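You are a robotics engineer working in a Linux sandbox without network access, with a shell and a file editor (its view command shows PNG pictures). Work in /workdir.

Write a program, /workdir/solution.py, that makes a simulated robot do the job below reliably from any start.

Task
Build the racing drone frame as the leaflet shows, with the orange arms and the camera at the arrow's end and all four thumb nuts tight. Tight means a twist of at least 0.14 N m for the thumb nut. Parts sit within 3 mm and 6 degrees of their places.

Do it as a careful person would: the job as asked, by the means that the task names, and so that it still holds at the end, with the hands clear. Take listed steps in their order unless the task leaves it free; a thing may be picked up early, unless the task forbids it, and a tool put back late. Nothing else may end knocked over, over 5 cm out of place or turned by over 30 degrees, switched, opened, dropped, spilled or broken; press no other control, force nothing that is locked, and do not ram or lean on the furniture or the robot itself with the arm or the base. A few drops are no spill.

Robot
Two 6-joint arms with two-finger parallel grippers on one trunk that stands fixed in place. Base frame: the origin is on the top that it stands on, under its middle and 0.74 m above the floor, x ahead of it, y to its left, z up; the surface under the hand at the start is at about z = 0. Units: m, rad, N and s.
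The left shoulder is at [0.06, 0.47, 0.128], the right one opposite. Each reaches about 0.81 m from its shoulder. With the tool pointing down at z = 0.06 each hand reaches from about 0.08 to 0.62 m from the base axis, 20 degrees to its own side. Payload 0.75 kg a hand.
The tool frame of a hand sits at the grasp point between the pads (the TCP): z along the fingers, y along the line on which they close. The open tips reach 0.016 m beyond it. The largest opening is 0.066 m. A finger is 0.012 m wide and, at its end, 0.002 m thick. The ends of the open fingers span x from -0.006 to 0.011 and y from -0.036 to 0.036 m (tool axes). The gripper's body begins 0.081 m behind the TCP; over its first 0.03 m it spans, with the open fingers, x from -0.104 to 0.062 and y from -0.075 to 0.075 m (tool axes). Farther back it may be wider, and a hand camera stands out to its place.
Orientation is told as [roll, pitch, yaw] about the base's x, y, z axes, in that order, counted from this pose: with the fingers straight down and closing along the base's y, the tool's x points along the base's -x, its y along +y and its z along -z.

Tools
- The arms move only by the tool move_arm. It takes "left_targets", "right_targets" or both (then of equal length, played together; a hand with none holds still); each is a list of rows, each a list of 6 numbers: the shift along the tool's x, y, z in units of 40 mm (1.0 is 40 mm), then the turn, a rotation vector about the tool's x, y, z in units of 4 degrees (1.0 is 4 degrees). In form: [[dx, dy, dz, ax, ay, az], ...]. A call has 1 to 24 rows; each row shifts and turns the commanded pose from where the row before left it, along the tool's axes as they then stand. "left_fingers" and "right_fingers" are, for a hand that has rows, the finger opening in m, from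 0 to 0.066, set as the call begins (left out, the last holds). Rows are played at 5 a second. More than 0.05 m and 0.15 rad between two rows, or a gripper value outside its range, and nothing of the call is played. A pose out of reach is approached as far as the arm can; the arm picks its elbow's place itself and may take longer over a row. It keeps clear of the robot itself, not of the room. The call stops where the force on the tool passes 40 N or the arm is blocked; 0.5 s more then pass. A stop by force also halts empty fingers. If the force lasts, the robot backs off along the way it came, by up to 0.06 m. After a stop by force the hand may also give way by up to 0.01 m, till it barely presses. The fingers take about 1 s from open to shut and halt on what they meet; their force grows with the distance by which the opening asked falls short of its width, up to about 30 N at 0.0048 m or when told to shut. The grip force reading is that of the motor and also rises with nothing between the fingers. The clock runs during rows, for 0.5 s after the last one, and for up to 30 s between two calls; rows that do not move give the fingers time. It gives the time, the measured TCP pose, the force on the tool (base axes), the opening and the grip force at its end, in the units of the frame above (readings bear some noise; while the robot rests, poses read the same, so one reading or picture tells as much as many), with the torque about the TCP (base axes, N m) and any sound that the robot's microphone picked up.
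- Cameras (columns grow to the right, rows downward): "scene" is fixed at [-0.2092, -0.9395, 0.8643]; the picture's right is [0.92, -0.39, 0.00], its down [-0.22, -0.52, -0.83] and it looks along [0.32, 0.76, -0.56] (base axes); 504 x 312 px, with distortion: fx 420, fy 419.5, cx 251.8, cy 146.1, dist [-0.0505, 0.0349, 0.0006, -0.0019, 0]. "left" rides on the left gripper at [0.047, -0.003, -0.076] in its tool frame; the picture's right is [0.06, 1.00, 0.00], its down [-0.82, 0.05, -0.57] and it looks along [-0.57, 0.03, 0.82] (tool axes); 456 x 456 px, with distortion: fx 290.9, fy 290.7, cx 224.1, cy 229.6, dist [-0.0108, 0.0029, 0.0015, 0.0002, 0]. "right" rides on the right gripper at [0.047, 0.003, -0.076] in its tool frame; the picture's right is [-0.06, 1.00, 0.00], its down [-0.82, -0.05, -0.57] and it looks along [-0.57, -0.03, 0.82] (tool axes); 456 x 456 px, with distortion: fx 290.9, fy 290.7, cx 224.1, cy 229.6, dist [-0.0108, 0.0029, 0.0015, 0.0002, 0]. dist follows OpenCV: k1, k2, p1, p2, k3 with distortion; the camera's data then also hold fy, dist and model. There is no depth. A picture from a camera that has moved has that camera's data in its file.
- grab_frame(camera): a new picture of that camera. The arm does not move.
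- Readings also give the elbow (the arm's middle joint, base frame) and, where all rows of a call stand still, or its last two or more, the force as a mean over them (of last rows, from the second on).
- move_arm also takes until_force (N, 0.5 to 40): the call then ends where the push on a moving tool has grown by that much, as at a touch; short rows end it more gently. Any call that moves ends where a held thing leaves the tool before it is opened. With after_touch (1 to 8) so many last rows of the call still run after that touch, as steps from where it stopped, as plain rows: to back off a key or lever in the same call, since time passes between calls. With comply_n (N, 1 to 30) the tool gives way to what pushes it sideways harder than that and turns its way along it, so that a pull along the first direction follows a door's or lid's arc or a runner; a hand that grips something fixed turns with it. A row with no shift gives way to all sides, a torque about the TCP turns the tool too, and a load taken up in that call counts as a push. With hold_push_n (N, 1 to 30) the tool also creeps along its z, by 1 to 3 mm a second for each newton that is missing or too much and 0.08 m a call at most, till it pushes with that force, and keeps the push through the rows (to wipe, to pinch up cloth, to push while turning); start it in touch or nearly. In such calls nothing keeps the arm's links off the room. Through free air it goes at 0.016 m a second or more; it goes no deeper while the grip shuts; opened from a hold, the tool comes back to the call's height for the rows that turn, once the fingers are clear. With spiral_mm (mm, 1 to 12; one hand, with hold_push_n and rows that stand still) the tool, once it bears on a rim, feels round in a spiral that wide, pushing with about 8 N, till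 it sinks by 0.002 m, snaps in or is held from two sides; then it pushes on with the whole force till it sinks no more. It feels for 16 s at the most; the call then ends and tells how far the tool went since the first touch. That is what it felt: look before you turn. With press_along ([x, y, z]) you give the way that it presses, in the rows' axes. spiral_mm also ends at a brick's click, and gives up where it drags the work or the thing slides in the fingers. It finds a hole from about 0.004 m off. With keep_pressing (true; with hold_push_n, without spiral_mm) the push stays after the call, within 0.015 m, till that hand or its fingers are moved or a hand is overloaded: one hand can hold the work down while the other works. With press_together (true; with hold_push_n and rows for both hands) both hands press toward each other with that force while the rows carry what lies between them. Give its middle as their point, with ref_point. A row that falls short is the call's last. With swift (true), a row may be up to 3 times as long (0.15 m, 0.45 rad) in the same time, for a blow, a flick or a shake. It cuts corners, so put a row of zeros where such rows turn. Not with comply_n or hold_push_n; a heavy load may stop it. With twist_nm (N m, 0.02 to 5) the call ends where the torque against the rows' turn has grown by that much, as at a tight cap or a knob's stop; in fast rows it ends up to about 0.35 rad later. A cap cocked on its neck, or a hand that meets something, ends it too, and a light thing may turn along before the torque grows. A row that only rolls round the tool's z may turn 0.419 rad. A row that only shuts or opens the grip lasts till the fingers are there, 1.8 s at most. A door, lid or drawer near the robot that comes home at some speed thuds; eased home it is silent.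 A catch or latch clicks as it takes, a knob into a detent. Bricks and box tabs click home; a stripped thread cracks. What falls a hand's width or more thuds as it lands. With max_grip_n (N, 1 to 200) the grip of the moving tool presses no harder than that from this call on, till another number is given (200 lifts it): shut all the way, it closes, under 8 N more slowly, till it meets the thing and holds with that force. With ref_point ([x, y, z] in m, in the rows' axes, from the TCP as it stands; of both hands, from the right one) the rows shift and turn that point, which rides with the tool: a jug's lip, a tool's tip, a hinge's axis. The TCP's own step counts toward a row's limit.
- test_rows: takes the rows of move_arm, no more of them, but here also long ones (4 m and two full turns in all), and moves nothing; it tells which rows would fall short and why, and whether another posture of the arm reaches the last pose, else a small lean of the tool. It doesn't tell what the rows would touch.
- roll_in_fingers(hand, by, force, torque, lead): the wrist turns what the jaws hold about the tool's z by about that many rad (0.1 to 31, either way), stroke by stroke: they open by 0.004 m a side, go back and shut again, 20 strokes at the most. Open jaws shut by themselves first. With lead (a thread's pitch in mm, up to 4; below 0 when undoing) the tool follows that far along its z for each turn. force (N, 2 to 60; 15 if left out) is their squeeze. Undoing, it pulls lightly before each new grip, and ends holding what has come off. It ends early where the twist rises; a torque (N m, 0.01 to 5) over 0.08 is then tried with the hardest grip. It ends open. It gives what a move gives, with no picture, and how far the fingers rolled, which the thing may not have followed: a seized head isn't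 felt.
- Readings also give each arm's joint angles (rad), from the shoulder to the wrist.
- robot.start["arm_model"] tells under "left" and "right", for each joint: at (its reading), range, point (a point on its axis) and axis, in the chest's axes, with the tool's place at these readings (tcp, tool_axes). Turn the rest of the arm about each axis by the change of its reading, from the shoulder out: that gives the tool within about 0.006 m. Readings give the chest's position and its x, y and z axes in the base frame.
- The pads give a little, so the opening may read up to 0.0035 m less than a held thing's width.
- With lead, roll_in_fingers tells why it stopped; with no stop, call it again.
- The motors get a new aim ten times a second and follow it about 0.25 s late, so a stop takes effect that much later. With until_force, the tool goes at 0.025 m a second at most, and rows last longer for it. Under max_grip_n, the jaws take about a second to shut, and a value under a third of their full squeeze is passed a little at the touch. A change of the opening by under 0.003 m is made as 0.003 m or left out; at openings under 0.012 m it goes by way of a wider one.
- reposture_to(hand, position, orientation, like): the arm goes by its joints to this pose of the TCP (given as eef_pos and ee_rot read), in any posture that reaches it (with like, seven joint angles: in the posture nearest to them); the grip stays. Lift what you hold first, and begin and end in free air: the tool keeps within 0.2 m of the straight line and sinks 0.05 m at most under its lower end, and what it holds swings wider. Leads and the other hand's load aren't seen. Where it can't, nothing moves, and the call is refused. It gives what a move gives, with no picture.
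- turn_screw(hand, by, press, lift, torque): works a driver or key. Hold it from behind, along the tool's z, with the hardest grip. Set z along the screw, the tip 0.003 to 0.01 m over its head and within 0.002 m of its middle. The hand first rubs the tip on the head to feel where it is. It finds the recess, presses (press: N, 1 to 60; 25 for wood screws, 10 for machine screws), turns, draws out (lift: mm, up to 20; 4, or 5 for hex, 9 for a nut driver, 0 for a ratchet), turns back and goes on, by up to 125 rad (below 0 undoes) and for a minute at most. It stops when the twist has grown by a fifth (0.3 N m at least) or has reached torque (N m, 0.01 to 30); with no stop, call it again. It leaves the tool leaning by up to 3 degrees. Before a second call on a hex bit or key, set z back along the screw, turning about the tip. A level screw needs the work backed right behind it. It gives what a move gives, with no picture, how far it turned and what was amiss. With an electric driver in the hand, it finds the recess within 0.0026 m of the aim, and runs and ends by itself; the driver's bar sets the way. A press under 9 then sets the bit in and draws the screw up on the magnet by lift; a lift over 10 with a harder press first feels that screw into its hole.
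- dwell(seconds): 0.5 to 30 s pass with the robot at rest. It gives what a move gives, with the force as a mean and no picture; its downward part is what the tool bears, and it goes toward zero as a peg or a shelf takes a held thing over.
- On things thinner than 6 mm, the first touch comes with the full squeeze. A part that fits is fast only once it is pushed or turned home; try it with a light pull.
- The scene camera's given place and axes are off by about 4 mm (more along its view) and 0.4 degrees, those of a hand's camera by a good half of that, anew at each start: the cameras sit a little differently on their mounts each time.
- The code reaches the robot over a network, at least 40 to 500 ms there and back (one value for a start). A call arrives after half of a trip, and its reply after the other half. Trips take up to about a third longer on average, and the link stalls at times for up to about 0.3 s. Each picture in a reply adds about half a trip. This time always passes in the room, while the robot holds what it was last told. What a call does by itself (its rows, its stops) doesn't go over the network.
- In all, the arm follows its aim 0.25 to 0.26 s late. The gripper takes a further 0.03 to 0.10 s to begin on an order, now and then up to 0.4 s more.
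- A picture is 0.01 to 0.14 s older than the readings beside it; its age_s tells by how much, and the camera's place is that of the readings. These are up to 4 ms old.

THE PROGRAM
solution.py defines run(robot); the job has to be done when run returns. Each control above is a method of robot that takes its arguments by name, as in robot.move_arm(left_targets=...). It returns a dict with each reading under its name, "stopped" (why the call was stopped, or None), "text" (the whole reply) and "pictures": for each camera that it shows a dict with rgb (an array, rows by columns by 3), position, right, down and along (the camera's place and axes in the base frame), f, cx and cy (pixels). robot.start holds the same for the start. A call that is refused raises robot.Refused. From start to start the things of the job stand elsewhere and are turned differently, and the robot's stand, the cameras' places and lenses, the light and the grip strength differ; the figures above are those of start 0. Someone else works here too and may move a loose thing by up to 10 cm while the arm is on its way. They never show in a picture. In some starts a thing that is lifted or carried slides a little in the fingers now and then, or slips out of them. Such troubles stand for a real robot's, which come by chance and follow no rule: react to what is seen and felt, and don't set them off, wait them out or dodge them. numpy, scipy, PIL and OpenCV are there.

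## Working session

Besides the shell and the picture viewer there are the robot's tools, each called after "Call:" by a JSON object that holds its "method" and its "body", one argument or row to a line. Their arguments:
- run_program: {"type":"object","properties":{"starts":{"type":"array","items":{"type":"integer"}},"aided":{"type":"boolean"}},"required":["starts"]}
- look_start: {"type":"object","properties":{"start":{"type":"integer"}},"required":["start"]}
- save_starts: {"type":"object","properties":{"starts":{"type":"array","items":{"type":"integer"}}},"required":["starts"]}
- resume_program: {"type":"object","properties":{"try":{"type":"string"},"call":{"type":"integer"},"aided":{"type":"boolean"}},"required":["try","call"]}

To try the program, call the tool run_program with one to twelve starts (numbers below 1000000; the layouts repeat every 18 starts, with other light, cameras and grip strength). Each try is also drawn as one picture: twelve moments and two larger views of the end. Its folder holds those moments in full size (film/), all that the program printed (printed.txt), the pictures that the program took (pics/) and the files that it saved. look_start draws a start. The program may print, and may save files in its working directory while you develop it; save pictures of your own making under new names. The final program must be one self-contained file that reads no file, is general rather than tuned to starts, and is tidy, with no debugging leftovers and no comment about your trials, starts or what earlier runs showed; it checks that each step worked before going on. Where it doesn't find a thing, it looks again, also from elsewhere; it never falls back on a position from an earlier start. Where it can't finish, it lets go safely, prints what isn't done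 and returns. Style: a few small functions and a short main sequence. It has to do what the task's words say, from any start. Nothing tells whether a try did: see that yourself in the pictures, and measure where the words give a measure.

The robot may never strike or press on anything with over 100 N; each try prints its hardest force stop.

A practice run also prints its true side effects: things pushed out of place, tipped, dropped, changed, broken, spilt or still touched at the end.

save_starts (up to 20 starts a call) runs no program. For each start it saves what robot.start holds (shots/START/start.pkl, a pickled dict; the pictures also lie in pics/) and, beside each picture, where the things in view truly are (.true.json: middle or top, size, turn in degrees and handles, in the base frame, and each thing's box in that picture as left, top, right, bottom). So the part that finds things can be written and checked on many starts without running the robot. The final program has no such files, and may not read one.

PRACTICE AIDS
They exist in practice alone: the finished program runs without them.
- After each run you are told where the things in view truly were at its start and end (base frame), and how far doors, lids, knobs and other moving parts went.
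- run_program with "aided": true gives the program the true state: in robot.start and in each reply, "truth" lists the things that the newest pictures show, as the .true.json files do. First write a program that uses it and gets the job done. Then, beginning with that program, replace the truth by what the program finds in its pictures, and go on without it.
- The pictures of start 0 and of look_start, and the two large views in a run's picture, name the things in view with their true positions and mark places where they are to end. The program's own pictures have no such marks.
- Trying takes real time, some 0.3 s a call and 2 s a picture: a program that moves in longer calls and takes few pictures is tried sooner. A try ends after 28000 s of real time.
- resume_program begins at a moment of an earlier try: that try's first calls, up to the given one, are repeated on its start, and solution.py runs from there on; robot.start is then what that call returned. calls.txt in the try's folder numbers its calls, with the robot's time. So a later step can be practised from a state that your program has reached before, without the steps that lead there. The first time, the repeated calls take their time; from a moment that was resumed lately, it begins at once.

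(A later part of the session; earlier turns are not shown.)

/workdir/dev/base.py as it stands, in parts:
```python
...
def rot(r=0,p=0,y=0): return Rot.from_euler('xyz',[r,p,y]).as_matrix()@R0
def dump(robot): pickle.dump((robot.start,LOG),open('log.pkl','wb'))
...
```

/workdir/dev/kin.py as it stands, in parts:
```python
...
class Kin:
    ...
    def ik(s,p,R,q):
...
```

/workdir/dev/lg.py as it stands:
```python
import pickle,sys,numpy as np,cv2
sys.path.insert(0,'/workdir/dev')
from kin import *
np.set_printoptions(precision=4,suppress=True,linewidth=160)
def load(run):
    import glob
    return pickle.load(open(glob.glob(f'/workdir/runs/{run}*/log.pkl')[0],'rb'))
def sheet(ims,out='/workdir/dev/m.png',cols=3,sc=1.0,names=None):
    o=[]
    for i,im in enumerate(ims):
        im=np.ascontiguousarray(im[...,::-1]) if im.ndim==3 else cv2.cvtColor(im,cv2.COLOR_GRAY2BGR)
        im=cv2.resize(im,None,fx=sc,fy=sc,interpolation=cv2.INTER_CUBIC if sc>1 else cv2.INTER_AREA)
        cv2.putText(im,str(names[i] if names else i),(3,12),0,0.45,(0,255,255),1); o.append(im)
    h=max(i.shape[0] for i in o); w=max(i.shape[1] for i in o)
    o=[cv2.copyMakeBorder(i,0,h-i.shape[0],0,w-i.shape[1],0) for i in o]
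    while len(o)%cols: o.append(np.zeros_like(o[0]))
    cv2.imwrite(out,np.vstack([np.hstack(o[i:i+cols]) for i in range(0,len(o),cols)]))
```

View /workdir/dev/m.png

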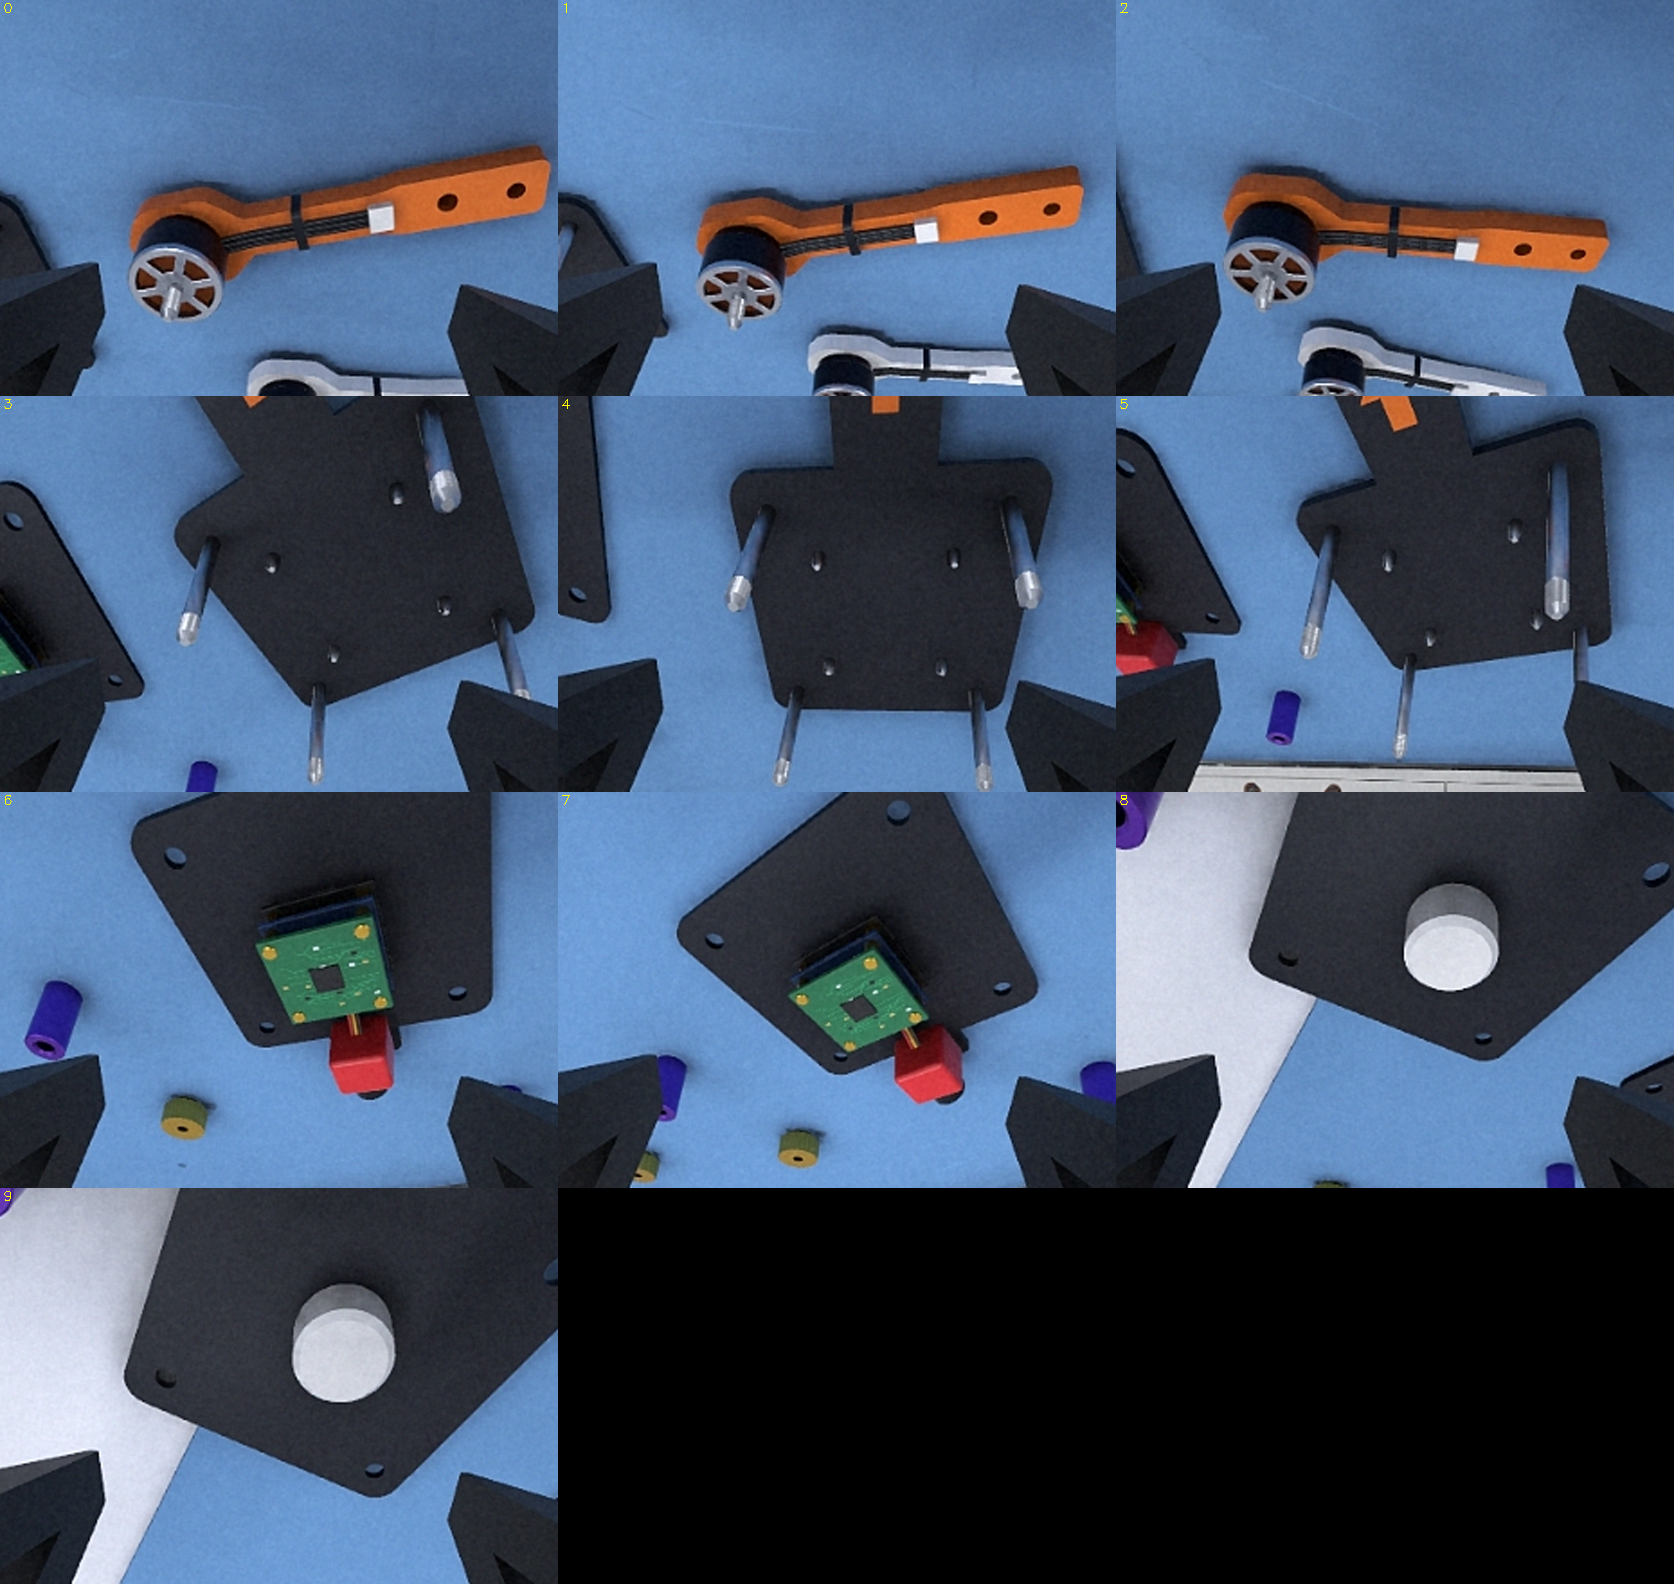

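```bash
cd /workdir/dev; python3 - <<'E'
from lg import *
s,L=load('005')
k=Kin(s,'left')
M=[e for e in L if e[0]=='move'][-144:]
for j in (0,3,5):
  print('joint',j)
  for e in M[j*24:j*24+24]:
    q=np.array(e[4]['left_joint angles'])[J]; qc,_=k.ik(e[2],e[3],q)
    R=rot(*e[4]['left_ee_rot'])
    print(e[4]['time'],np.round((q-qc)*1e3).astype(int),np.round((e[4]['left_eef_pos']-e[2])*1e3,1),np.round(Rot.from_matrix(R@e[3].T).as_rotvec()*1e3).astype(int),e[4]['left_force'],e[4]['left_torque'])
print(M[-1][4]['text'])
E
```

```text
joint 0
53.4 [ -4 -13  12   1  -5  -1] [1.3 2.6 3.5] [-5 -2  4] [-7.2, 12.6, -1.8] [-0.03, -0.09, -0.02]
54.7 [ -3 -13  12   1  -5  -1] [0.7 1.8 3.6] [-7 -3  3] [-8.1, 12.8, -2.7] [0.01, 0.05, -0.04]
56.4 [ -2 -13  10   1  -5  -1] [0.8 1.8 3.9] [-7 -3  2] [-6.4, 12.6, -1.5] [-0.01, 0.0, 0.04]
57.6 [ -3 -12  10   1  -5   1] [1.  1.8 4.1] [-7 -4  5] [-6.5, 13.2, -2.9] [-0.16, -0.09, -0.01]
59.4 [ -4 -12  10   1  -5   3] [1.  1.3 4. ] [-9 -3  5] [-0.2, 1.3, 2.3] [0.17, 0.18, 0.05]
60.6 [ -3 -12  10   1  -5   3] [0.8 1.3 3.7] [-9 -3  5] [-1.6, 4.0, -0.2] [0.06, 0.07, 0.01]
62.4 [  2 -12   8   1  -5  -1] [-1.4 -0.3  3.7] [-9 -3 -3] [-5.9, 8.8, -1.6] [-0.05, -0.01, 0.01]
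63.6 [  1 -12   8   1  -5  -1] [-0.7 -0.1  3.6] [-9 -4  0] [-3.9, 5.6, 0.4] [-0.01, 0.03, 0.01]
65.4 [  1 -10   6   1  -5  -1] [-0.9 -0.2  3.6] [-9 -4 -1] [-4.1, 4.7, -0.4] [0.04, 0.04, -0.05]
66.6 [  0 -10   6   1  -6  -1] [-0.4 -0.5  3.5] [-9 -5  0] [0.4, -0.5, 2.5] [0.17, 0.13, -0.02]
68.3 [  3 -10   6  -3   1   1] [-1.3  0.4  3.4] [-2 -4 -3] [-7.3, 12.3, -3.6] [-0.23, -0.09, 0.0]
69.6 [ 4 -8  3 -3  2  1] [-1.2 -0.   3.8] [-2 -3 -4] [-5.1, 8.5, -0.3] [-0.07, 0.01, 0.0]
71.3 [ 3 -8  3 -3  2  1] [-1.1 -0.2  3.8] [-3 -4 -3] [-6.2, 8.8, -2.2] [-0.08, -0.04, 0.03]
72.5 [ 2 -8  1 -3  2  1] [-0.7 -0.1  3.7] [-3 -4 -1] [-2.7, 3.0, 0.2] [0.07, 0.03, 0.02]
74.3 [ 4 -6  1 -3  2  1] [-1.5 -0.6  3.6] [-2 -3 -4] [-6.3, 8.5, -2.3] [-0.21, -0.1, -0.03]
75.5 [ 3 -6 -1 -3  2  1] [-1.2 -0.8  3.8] [-4 -3 -3] [-7.7, 11.4, -2.0] [-0.12, -0.05, -0.01]
77.3 [ 0 -6 -2 -3  2  1] [0.3 0.2 3.9] [-4 -5  0] [-5.4, 7.2, -1.0] [-0.06, -0.03, -0.01]
78.5 [ 3 -5 -2 -3  4  1] [-0.4 -0.6  3.8] [-4 -5 -3] [-5.8, 7.5, -0.8] [-0.01, -0.02, -0.04]
80.2 [-3 -5 -2 -3  2  1] [2.2 1.2 3.7] [-3 -5  5] [-2.2, 3.6, 0.9] [0.14, 0.09, -0.03]
81.5 [-2 -5 -2 -3  1  1] [2.  0.6 3.4] [-4 -5  4] [-2.5, 5.1, 0.0] [-0.01, 0.03, -0.01]
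83.2 [-5 -5 -2  4  2 -1] [1.7 0.3 3.4] [-7  0  5] [-5.8, 7.4, -0.8] [-0.13, -0.19, 0.03]
84.5 [-5 -5 -2  4 -1 -1] [1.7 0.  3.4] [-9  0  5] [2.2, -3.4, 3.2] [0.19, 0.15, 0.03]
86.2 [-3 -5 -1  2  4 -1] [1.2 1.  3.2] [-4  0  3] [-5.8, 8.8, -3.0] [-0.22, -0.07, -0.03]
87.5 [-5 -5 -2  2  6 -1] [1.8 1.2 3.5] [-2  0  5] [-4.5, 6.8, -0.3] [0.03, 0.03, 0.05]
joint 3
160.8 [ -2   2 -11   0   6  -1] [ 1.8 -0.6  2.7] [-3 -4  1] [-3.4, 4.8, -1.2] [-0.15, -0.21, -0.01]
162.0 [ -2   2 -11  -3   9  -1] [ 2.1 -0.3  2.8] [ 0 -2  1] [-4.2, 5.5, -1.2] [-0.17, -0.15, 0.05]
163.8 [-2  2 -8 -1  4 -1] [ 1.8 -0.4  1.6] [-3 -1  0] [2.8, -4.2, 2.0] [0.24, 0.1, 0.01]
165.0 [-2  2 -8  2  4 -1] [ 1.4 -0.4  1.8] [-2  0  1] [0.0, -0.8, 0.7] [0.14, -0.01, 0.0]
166.7 [-2  2 -8  3  4 -2] [ 1.1 -0.5  1.4] [-2  2  0] [-0.4, -1.4, 1.7] [0.18, 0.02, 0.03]
168.0 [-2  2 -8 -4  4 -2] [2.4 0.4 1.4] [ 0 -5 -1] [-2.0, 4.9, -0.5] [0.05, -0.03, -0.01]
169.7 [-2  2 -8  4  4 -2] [ 1.  -0.6  1.4] [-4  2  0] [0.7, 0.3, 0.4] [0.11, -0.01, 0.0]
171.0 [-2  2 -8  5  4 -2] [ 0.6 -1.   1.3] [-6  3  1] [4.7, -7.1, 3.5] [0.17, 0.18, -0.02]
172.7 [-2  2 -4  3  1 -2] [ 1.4 -0.4  0.4] [-3  1  0] [5.2, -6.6, 3.9] [0.2, 0.18, -0.04]
173.9 [-2  2 -4  4  1 -2] [ 1.  -0.5  0.2] [-3  3  1] [-1.3, 2.2, -1.2] [-0.1, -0.01, -0.02]
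175.7 [-2  2 -4  7  2 -2] [ 0.4 -1.   0.1] [-5  4  1] [-1.9, 2.5, -1.1] [-0.12, 0.01, 0.01]
176.9 [-2  2 -4  4  1 -2] [ 1.1 -0.5  0.2] [-3  4  0] [0.3, -1.4, 0.4] [-0.04, 0.05, -0.02]
178.7 [-2  2 -4  5  1 -2] [ 0.7 -1.   0.2] [-4  5  1] [-2.1, 2.2, -0.8] [-0.12, 0.0, 0.03]
179.9 [-2  2 -4  3  1 -2] [ 1.  -0.5  0.2] [-4  2  0] [1.6, -2.7, 2.0] [0.01, 0.09, -0.01]
181.6 [-2  2 -4  6  1 -2] [ 0.7 -0.5 -0.3] [-4  4 -1] [3.4, -5.2, 2.1] [0.1, 0.14, -0.01]
182.9 [-2  2 -2  3  1 -2] [ 1.  -0.1 -0.2] [-2  3  0] [0.9, -0.4, 0.6] [-0.04, 0.07, 0.01]
184.6 [-2  2 -2  6  1 -2] [ 0.5 -0.3 -0.3] [-3  5  1] [-1.0, 0.8, -0.1] [-0.2, -0.04, -0.02]
185.9 [-2  2 -2  3  1 -2] [ 0.8 -0.1 -0.4] [-2  3  0] [2.1, -1.9, 0.6] [-0.12, 0.02, -0.05]
187.6 [-2  2 -1 -1 -1 -2] [ 1.4  0.5 -0.8] [ 1  0 -1] [5.5, -7.5, 2.7] [0.19, 0.05, 0.01]
188.8 [-2  2 -1  0  1 -2] [ 0.9  0.4 -1. ] [1 1 0] [-2.4, 4.9, -2.0] [-0.16, -0.15, 0.01]
190.6 [-2  2 -1 -5  1 -2] [ 1.7  1.1 -0.9] [ 5 -3 -2] [1.6, -1.6, 1.7] [0.15, 0.05, -0.06]
191.8 [-2  2 -2 -1  2 -2] [ 1.   0.9 -0.5] [ 3  1 -1] [1.8, -0.8, 1.6] [0.2, 0.08, -0.02]
193.6 [-2  2 -1 -3  1 -2] [ 1.6  0.7 -0.7] [ 3 -2 -1] [1.4, -2.3, 0.8] [0.21, 0.07, -0.01]
194.8 [-2  2 -2 -1  2 -2] [ 1.3  0.4 -0.5] [2 0 0] [-6.3, 10.5, -3.3] [-0.14, -0.16, -0.01]
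joint 5
232.4 [-2  4 -4  1  6 -3] [ 0.5  0.1 -0.9] [ 3  4 -1] [-5.2, 8.1, -2.8] [-0.23, -0.08, -0.04]
233.7 [-2  4 -4  2  6 -6] [ 0.2 -0.2 -0.7] [ 2  5 -6] [-2.2, 1.9, -0.1] [0.15, 0.03, -0.02]
235.4 [-2  6 -6  1  8 -4] [ 0.6  0.1 -0.4] [ 3  4 -1] [-7.8, 10.6, -3.3] [-0.19, -0.11, -0.01]
236.6 [-2  6 -6  2  8 -6] [ 0.4 -0.1 -0.2] [ 4  5 -4] [-1.8, 2.4, -0.4] [0.15, 0.02, -0.01]
238.4 [-2  4 -2  2 -1 -6] [ 0.8 -0.6 -1.3] [-2  4 -3] [3.9, -5.2, 1.5] [0.24, 0.08, -0.03]
239.6 [-2  6 -2  2  1 -8] [ 0.6 -0.2 -1.4] [ 0  3 -6] [-0.6, 2.6, -1.5] [-0.19, -0.12, -0.03]
241.3 [-2  6 -4  2  2  1] [ 0.5 -0.1 -1.2] [2 5 2] [-4.0, 6.6, -1.5] [-0.21, -0.16, 0.0]
242.6 [-2  6 -2  1 -3  4] [ 1.3 -0.3 -1.8] [0 0 6] [5.4, -8.0, 2.7] [0.12, 0.16, 0.03]
244.3 [-2  6 -2  2  6  2] [ 0.1  0.6 -1.3] [5 7 4] [-5.5, 6.4, -2.5] [-0.05, -0.08, 0.0]
245.6 [-2  6 -2  1  4  6] [ 0.7  0.6 -1.4] [5 3 6] [0.1, -0.1, 0.5] [0.18, 0.18, 0.02]
247.3 [-2  6 -2  2  4  7] [ 0.4  0.2 -1.3] [3 5 9] [-3.7, 4.2, -1.3] [-0.03, -0.05, 0.02]
248.5 [-2  6 -4  2  2  5] [ 0.7 -0.1 -1.1] [2 5 5] [-3.3, 5.4, -2.1] [-0.02, -0.05, 0.01]
250.4 [-2  6 -4  1  2  2] [ 1.2  0.  -0.9] [2 2 4] [-5.0, 8.4, -2.6] [-0.16, -0.09, 0.04]
251.6 [-2  6 -6  2  6  1] [ 0.6  0.  -0.5] [1 5 4] [-3.0, 2.4, -0.4] [0.21, 0.03, 0.02]
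253.4 [-2  6 -2  1 -3  6] [ 1.4 -0.2 -1.8] [0 0 8] [5.5, -8.7, 3.2] [0.15, 0.2, 0.02]
254.6 [-2  6 -2  2  1 -2] [ 0.9  0.  -1.7] [2 3 1] [3.0, -5.8, 1.2] [0.25, 0.07, -0.01]
256.4 [-2  6 -1  2  1  6] [ 0.8  0.1 -1.8] [2 3 9] [2.1, -4.4, 1.1] [0.24, 0.07, 0.04]
257.6 [-2  4 -1  1 -3  5] [ 1.2 -0.2 -1.8] [0 2 8] [5.2, -7.9, 2.0] [0.15, 0.24, 0.0]
259.4 [-2  4 -1  2 -3 -3] [ 0.8 -0.4 -1.8] [-2  3  0] [-1.3, 2.7, -1.5] [-0.05, -0.1, -0.01]
260.6 [-2  6 -6  2  8 -4] [ 0.1  0.4 -0.6] [ 4  7 -3] [-7.2, 8.6, -3.4] [-0.23, -0.13, -0.02]
262.3 [-2  6 -6  1  4 -5] [ 1.2 -0.2 -0.7] [ 2  2 -2] [0.4, 0.3, 0.6] [0.21, 0.19, -0.02]
263.6 [-2  6 -6  2  2 -9] [ 1.1 -0.6 -0.8] [-2  2 -7] [4.3, -5.2, 3.3] [0.25, 0.06, -0.05]
265.3 [-2  6 -6  2  8  0] [ 0.8  0.3 -0.4] [4 5 1] [-5.7, 8.2, -2.8] [-0.23, -0.11, -0.04]
266.6 [-2  6 -6 -1  2  1] [ 1.6 -0.3 -0.4] [0 0 2] [4.0, -3.8, 2.5] [0.17, 0.21, -0.03]
time: 266.6
left_eef_pos: [0.3466, 0.0387, 0.0996]
left_ee_rot: [0.0, 0.0, 0.002]
left_force: [4.0, -3.8, 2.5]
left_torque: [0.17, 0.21, -0.03]
left_grip_width: 0.066
left_grasp_force: 0.0
left_joint angles: [0.984, 0.611, 0.0, 1.096, 0.0, 1.436, 0.986]
left_elbow: [0.1822, 0.286, 0.3399]
right_eef_pos: [0.2991, -0.4527, 0.2498]
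right_ee_rot: [0.009, 0.0, -0.001]
right_force: [0.4, 1.4, 0.9]
right_torque: [-0.03, 0.0, 0.02]
right_grip_width: 0.066
right_grasp_force: 0.0
right_joint angles: [0.065, -0.391, 0.0, 1.892, 0.009, 1.642, 0.066]
right_elbow: [0.0011, -0.4742, 0.428]
left joints allow a turn about the tool's z of: [4.014, -1.92]
chest position: [-0.0001, 0.0001, 0.1278]
chest axes: [[1.0, 0.0, 0.0], [0.0, 1.0, 0.0], [0.0, 0.0, 1.0]]
```

```bash
cd /workdir/dev; cat > eng0.py <<'E'
# geometry-measuring version of the edge fitter (units: mm in the part frame)
from lg import *
from scipy.optimize import least_squares
DARK=np.array([1,1,1])/3**.5; BRIGHT=-DARK; ORANGE=np.array([-1,0,1])/2**.5; YELLOW=np.array([-1,-1,2])/6**.5; PURPLE=np.array([-1,2,-1])/6**.5; GREEN=np.array([1,-2,1])/6**.5; RED=np.array([-2,1,1])/6**.5; ANY=np.zeros(3)
def proj(c,X):
    x=X[...,0]/X[...,2]; y=X[...,1]/X[...,2]; k1,k2,p1,p2,k3=c['dist']; r=x*x+y*y; g=1+r*(k1+r*(k2+r*k3))
    return np.stack([c['f']*(x*g+2*p1*x*y+p2*(r+2*x*x))+c['cx'],c['fy']*(y*g+p1*(r+2*y*y)+2*p2*x*y)+c['cy']],-1)
def line(a,b,n):
    a=np.array(a,float);b=np.array(b,float); t=((np.arange(n)+.5)/n)[:,None]; d=(b-a)/np.linalg.norm(b-a)
    return np.c_[a+t*(b-a),np.tile([d[1],-d[0]],(n,1))]
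def arc(c,r,a0=0,a1=360,n=24,sgn=1):
    a=np.radians(a0+(a1-a0)*(np.arange(n)+.5)/n); u=np.c_[np.cos(a),np.sin(a)]
    return np.c_[np.array(c)+r*u,sgn*u]
def rim(o,z0,z1,w,eye,only=None):
    face=((eye[:2]-o[:,:2])*o[:,2:]).sum(1)>0
    P=np.c_[o[:,:2],np.where(face,z0,z1)]; N=np.c_[o[:,2:],0*face]; T=np.c_[-o[:,3],o[:,2],0*face]
    ok=np.ones(len(o)) if only is None else (face==only)*1.
    return np.c_[P,N,T,np.tile(w,(len(o),1)),ok]
def sides(c,r0,r1,z0,z1,w,eye,n=5):
    d=eye[:2]-c; a=np.arctan2(d[1],d[0]); out=[]
    for s in(1,-1):
        for t in (np.arange(n)+.5)/n:
            r=r0+(r1-r0)*t; z=z0+(z1-z0)*t; sl=(r1-r0)/(z1-z0)
            cs=(r+sl*(eye[2]-z))/np.hypot(*d); b=a+s*np.arccos(np.clip(cs,-1,1)); u=np.array([np.cos(b),np.sin(b)])
            out.append([*(c+r*u),z,*u,0,*(u*sl),1,*w,abs(cs)<0.9])
    return np.array(out,float)
def hidden(P,eye,solids):
    h=np.zeros(len(P),bool)
    for s in solids:
        z0,z1=s[1],s[2]
        for t in np.linspace(0,1,14):
            z=np.maximum(P[:,2],z0)*(1-t)+z1*t
            q=P[:,:2]+(eye[:2]-P[:,:2])*((z-P[:,2])/(eye[2]-P[:,2]))[:,None]-s[3]
            ins=np.hypot(*q.T)<s[4] if s[0]=='c' else (np.abs(q)<s[4]).all(1)
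            h|=ins&(P[:,2]<z1-0.01)&(~((np.hypot(*(P[:,:2]-s[3]).T)<s[4]) if s[0]=='c' else (np.abs(P[:,:2]-s[3])<s[4]).all(1))|(P[:,2]<z0-.01))
    return h
def fingers(side):
    m=np.zeros((456,456),np.uint8)
    cv2.fillPoly(m,[np.array([[0,185],[135,148],[142,205],[55,456],[0,456]]),np.array([[456,185],[320,155],[312,205],[405,456],[456,456]])],1)
    return m>0
def image_pts(c,E,R,t):
    X=E[:,:3]@R.T+t; u=proj(c,X); tt=proj(c,X+0.1*E[:,6:9]@R.T)-u
    n=np.c_[tt[:,1],-tt[:,0]]; n/=np.linalg.norm(n,axis=1)[:,None]+1e-12
    n*=np.sign(((proj(c,X+0.1*E[:,3:6]@R.T)-u)*n).sum(1))[:,None]
    return u,n
def search(img,u,n,W,rad):
    s=np.arange(-rad-1.5,rad+1.51,0.25); q=(u[:,None]+s[:,None]*n[:,None]).astype(np.float32)
    I=cv2.remap(img,q[...,0],q[...,1],cv2.INTER_CUBIC,borderMode=cv2.BORDER_REPLICATE)
    G=(I[:,6:]-I[:,:-6])/1.5; s=s[3:-3]
    g=np.where((W==0).all(1)[:,None],np.linalg.norm(G,axis=2),(G*W[:,None]).sum(2))
    pk=(g[:,1:-1]>=g[:,:-2])&(g[:,1:-1]>g[:,2:]); sc=np.where(pk,g[:,1:-1]*np.exp(-0.5*(s[1:-1]/(rad*0.8))**2),0)
    i=sc.argmax(1)+1; k=np.arange(len(u)); a,b,cc=g[k,i-1],g[k,i],g[k,i+1]
    return s[i]+0.25*0.5*(a-cc)/np.minimum(a-2*b+cc,-1e-6),np.where(sc.max(1)>0,b,0)
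def measure(c,model,g,R,t,rad,mask):
    eye=-R.T@t; E,sol=model(g,eye); u,n=image_pts(c,E,R,t)
    img=cv2.GaussianBlur(c['rgb'].astype(np.float32),(0,0),0.7)
    d,st=search(img,u,n,E[:,9:12],rad)
    ui=np.clip(u,0,455).astype(int)
    ok=(E[:,12]>0)&(u>4).all(1)&(u<451).all(1)&~mask[ui[:,1],ui[:,0]]&~hidden(E[:,:3],eye,sol)
    return dict(u=u+n*d[:,None],n=n,w=ok*np.clip((st-2)/8,0,1),eye=eye,vis=ok,d=d)
def resid(c,model,g,R,t,m,bias=0):
    E,_=model(g,m['eye']); pol=(E[:,9:12]@DARK).round()
    return (((proj(c,E[:,:3]@R.T+t)-m['u'])*m['n']).sum(1)-bias*pol)*m['w']
def upd(R,t,x): return R@Rot.from_rotvec(x[:3]*1e-2).as_matrix(),t+R@x[3:6]
def fit(c,model,g,R,t,mask,rads=(14,10,6,4,3,2.5)):
    for rad in rads:
        m=measure(c,model,g,R,t,rad,mask)
        s=least_squares(lambda x:np.r_[resid(c,model,g,*upd(R,t,x),m),x[:2]*0.3],np.zeros(6),loss='cauchy',f_scale=rad/6,max_nfev=12)
        R,t=upd(R,t,s.x)
    r=s.fun[:-2][m['w']>0.3]
    return R,t,np.median(np.abs(r)),(np.abs(r)<1).sum()/m['vis'].sum()
def coarse(c,model,g,R,t,mask,span=45):
    img=cv2.GaussianBlur(c['rgb'].astype(np.float32),(0,0),1.8); gx=cv2.Sobel(img,-1,1,0)/8; gy=cv2.Sobel(img,-1,0,1)/8
    best=(-1,)
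    for yaw in np.radians([-6,-3,0,3,6]):
      for sc in (0.88,0.92,0.96,1,1.04,1.08):
        R1=R@Rot.from_rotvec([0,0,yaw]).as_matrix(); t1=t*sc
        eye=-R1.T@t1; E,sol=model(g,eye); E=E[(E[:,12]>0)&~hidden(E[:,:3],eye,sol)&E[:,9:12].any(1)][::2]; u,n=image_pts(c,E,R1,t1)
        o=np.stack(np.meshgrid(*[np.arange(-span,span+1,2)]*2),-1).reshape(-1,1,2); q=np.clip(u+o,0,455).round().astype(int)
        v=((gx[q[...,1],q[...,0]]*n[:,:1]+gy[q[...,1],q[...,0]]*n[:,1:])*E[:,9:12]).sum(2); v=(np.clip(v,0,10)*~mask[q[...,1],q[...,0]]).mean(1)
        if v.max()>best[0]:
            du=o[v.argmax(),0]; best=(v.max(),R1,t1+np.r_[du/c['f']*t1[2],0])
    return best[1:]
def init(c,xy,yaw):
    Rc=np.array([c['right'],c['down'],c['along']]); Rc=Rot.from_matrix(Rc).as_matrix()
    return Rc@Rot.from_euler('z',yaw,degrees=True).as_matrix(),Rc@(np.r_[xy,0]-c['position'])*1e3
def draw(c,model,g,R,t,mask,sc=4,pad=8):
    m=measure(c,model,g,R,t,2.5,mask); E,_=model(g,m['eye']); u=proj(c,E[:,:3]@R.T+t)
    lo=np.clip(u[m['vis']].min(0)-pad,0,456).astype(int); hi=np.clip(u[m['vis']].max(0)+pad,0,456).astype(int)
    im=cv2.resize(c['rgb'][lo[1]:hi[1],lo[0]:hi[0]],None,fx=sc,fy=sc,interpolation=cv2.INTER_CUBIC)
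    for p,w,d,v in zip(u,m['w'],m['d'],m['vis']):
        if v: cv2.circle(im,tuple((((p-lo+.5)*sc-.5)*16).astype(int)),16,(0,255,0) if w>.3 and abs(d)<0.7 else (255,0,0),-1,cv2.LINE_AA,4)
    return im
def bundle(C,model,g,poses,masks,free,iters=3,prior=0.05):
    g=dict(g); bias=0
    for it in range(iters):
        M=[measure(c,model,g,*p,2.5,k) for c,p,k in zip(C,poses,masks)]
        for gn in range(3):
            nf=len(free)+1; H=np.eye(nf+6*len(C))*1e-6; b=np.zeros(len(H)); H[:nf-1,:nf-1]+=np.eye(nf-1)*prior
            for i,(c,p,m) in enumerate(zip(C,poses,M)):
                r=resid(c,model,g,*p,m,bias); Jc=[(resid(c,model,{**g,k:g[k]+.01},*p,m,bias)-r)/.01 for k in free]+[(resid(c,model,g,*p,m,bias+.01)-r)/.01]
                Jc+=[(resid(c,model,g,*upd(*p,e*.01),m,bias)-r)/.01 for e in np.eye(6)]
                Jc=np.array(Jc).T; w=1/(1+(r/.4)**2); ix=np.r_[:nf,nf+6*i:nf+6*i+6]
                H[np.ix_(ix,ix)]+=Jc.T@(Jc*w[:,None]); b[ix]-=Jc.T@(r*w)
            H[nf-1,nf-1]+=g.get('fixbias',0)+1
            x=np.linalg.solve(H,b); bias+=x[nf-1]
            for k,v in zip(free,x): g[k]+=v
            poses=[upd(*p,x[nf+6*i:nf+6*i+6]) for i,p in enumerate(poses)]
    sd=np.sqrt(np.diag(np.linalg.inv(H)))*.25
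    print({k:(round(float(g[k]),2),round(float(s),2)) for k,s in zip(free,sd)},'bias',round(bias,2))
    return g,poses
CORN=[np.array(c) for c in[(1,1),(-1,1),(-1,-1),(1,-1)]]
def square(h,r,gap=0):
    o=[]
    for k in range(4):
        s=np.r_[line((h,-h+r),(h,h-r),24),arc((h-r,h-r),r,0,90,4)]
        if k==0 and gap: s=s[np.r_[:5,19:28]]
        Rk=Rot.from_euler('z',90*k,degrees=True).as_matrix()[:2,:2]; o.append(np.c_[s[:,:2]@Rk.T,s[:,2:]@Rk.T])
    return np.vstack(o)
GP=dict(h=42,r=6,t=3,tw=14,tl=74,tr=5,b=32,br=2.5,bz=47,tipr=1.3,tipz=50,a0=53,a1=62,a2=71,aw=3,ah=8,p=18.5,pr=2,pz=9)
def plate(g,eye):
    tl,tw,tr=g['tl'],g['tw'],g['tr']
    o=np.r_[square(g['h'],g['r'],1),line((46,-tw),(tl-tr,-tw),8),arc((tl-tr,-tw+tr),tr,-90,0,3),line((tl,-tw+tr),(tl,tw-tr),7),arc((tl-tr,tw-tr),tr,0,90,3),line((tl-tr,tw),(46,tw),8)]
    A=[(g['a0'],-g['aw']),(g['a1'],-g['aw']),(g['a1'],-g['ah']),(g['a2'],0),(g['a1'],g['ah']),(g['a1'],g['aw']),(g['a0'],g['aw'])]
    ar=np.vstack([line(A[i],A[(i+1)%7],n)[1:-1] for i,n in enumerate([5,3,7,7,3,5,4])])
    E=[rim(o,0,g['t'],DARK,eye),rim(ar,g['t'],g['t'],ORANGE,eye)]
    for c in CORN:
        E+=[sides(c*g['b'],g['br'],g['br'],40,46,BRIGHT,eye,4),sides(c*g['b'],g['br'],g['br'],8,38,ANY,eye,8),sides(c*g['b'],g['br'],g['tipr'],g['bz'],g['tipz'],BRIGHT,eye,2),rim(arc(c*g['b'],g['tipr'],n=8),g['tipz'],g['tipz'],BRIGHT,eye,False)]
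    return np.vstack(E),[('c',3,50,c*g['b'],3.5) for c in CORN]
E
cat > g1.py <<'E'
from eng0 import *
C=[e[4]['pictures'][e[1]] for run in('004','005') for e in load(run)[1] if e[0]=='pic' and e[2]=='plate']
mask=fingers('left'); poses=[]
yaw=-170; xy=np.array([0.312,0.039])-0.016*np.array([np.cos(np.radians(yaw)),np.sin(np.radians(yaw))])
for c in C:
    R,t=coarse(c,plate,GP,*init(c,xy,yaw),mask); R,t,e,f=fit(c,plate,GP,R,t,mask); poses.append((R,t)); print(e,f)
g,poses=bundle(C,plate,GP,poses,[mask]*len(C),['r','t','tw','tl','tr','b','br','tipz','a0','a1','a2','aw','ah'],4)
pickle.dump((g,poses),open('g_plate.pkl','wb'))
sheet([draw(C[i],plate,g,*poses[i],mask) for i in(0,2,5,9)],cols=2)
for c,(R,t) in zip(C,poses):
    R0_,t0=init(c,xy,yaw); Rz=Rot.from_euler('z',yaw,degrees=True).as_matrix()
    print('cam err mm',(Rz@(-R.T@t+R0_.T@t0)).round(1),'rot deg',np.degrees(Rot.from_matrix(Rz@R.T@R0_@Rz.T).as_rotvec()).round(2))
E
time python3 g1.py
```

```text
0.39617785230437824 0.7586206896551724
0.24111489971046823 0.7566371681415929
0.1961072365170463 0.7268518518518519
0.33078699936800604 0.75
0.28691937092467307 0.7737556561085973
0.40236217268532326 0.7377777777777778
0.2935681331033395 0.7509881422924901
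0.34125360941308586 0.8255813953488372
0.2784472287758888 0.8778625954198473
0.3741715757024675 0.7929292929292929
0.4238852592560518 0.7385321100917431
0.24078350896324133 0.7320574162679426
{'r': (7.22, 0.06), 't': (3.36, 0.07), 'tw': (13.03, 0.02), 'tl': (74.08, 0.03), 'tr': (5.27, 0.09), 'b': (32.05, 0.01), 'br': (2.38, 0.01), 'tipz': (47.48, 0.07), 'a0': (54.0, 0.04), 'a1': (61.95, 0.05), 'a2': (72.23, 0.08), 'aw': (3.12, 0.02), 'ah': (8.24, 0.07)} bias -0.02
cam err mm [-4.8 -8.  -5.8] rot deg [-2.39 -1.43  3.41]
cam err mm [-3.5 -5.2 -4.1] rot deg [-2.35 -1.25  3.27]
cam err mm [-0.4 -4.7 -5. ] rot deg [-0.26 -0.66  4.45]
cam err mm [-5.  -7.1 -7.8] rot deg [-0.55 -1.65  4.02]
cam err mm [-7.1 -8.8 -6.8] rot deg [-2.38 -1.65  3.5 ]
cam err mm [-9.  -6.9 -6.9] rot deg [-2.61 -1.51  3.37]
cam err mm [-9.3 -4.4 -5.6] rot deg [-2.69 -1.21  3.32]
cam err mm [-9.2 -7.  -7.1] rot deg [-2.77 -1.63  3.35]
cam err mm [-7.1 -8.8 -6.7] rot deg [-2.49 -1.45  3.34]
cam err mm [-6.4 -8.5 -4.7] rot deg [-3.52 -0.67  2.7 ]
cam err mm [-5.5 -7.6 -4.4] rot deg [-3.46 -0.84  2.41]
cam err mm [-9.1 -7.6 -3.7] rot deg [-3.93  0.78  1.27]
real	0m24.015s
user	0m23.854s
sys	0m0.204s
```

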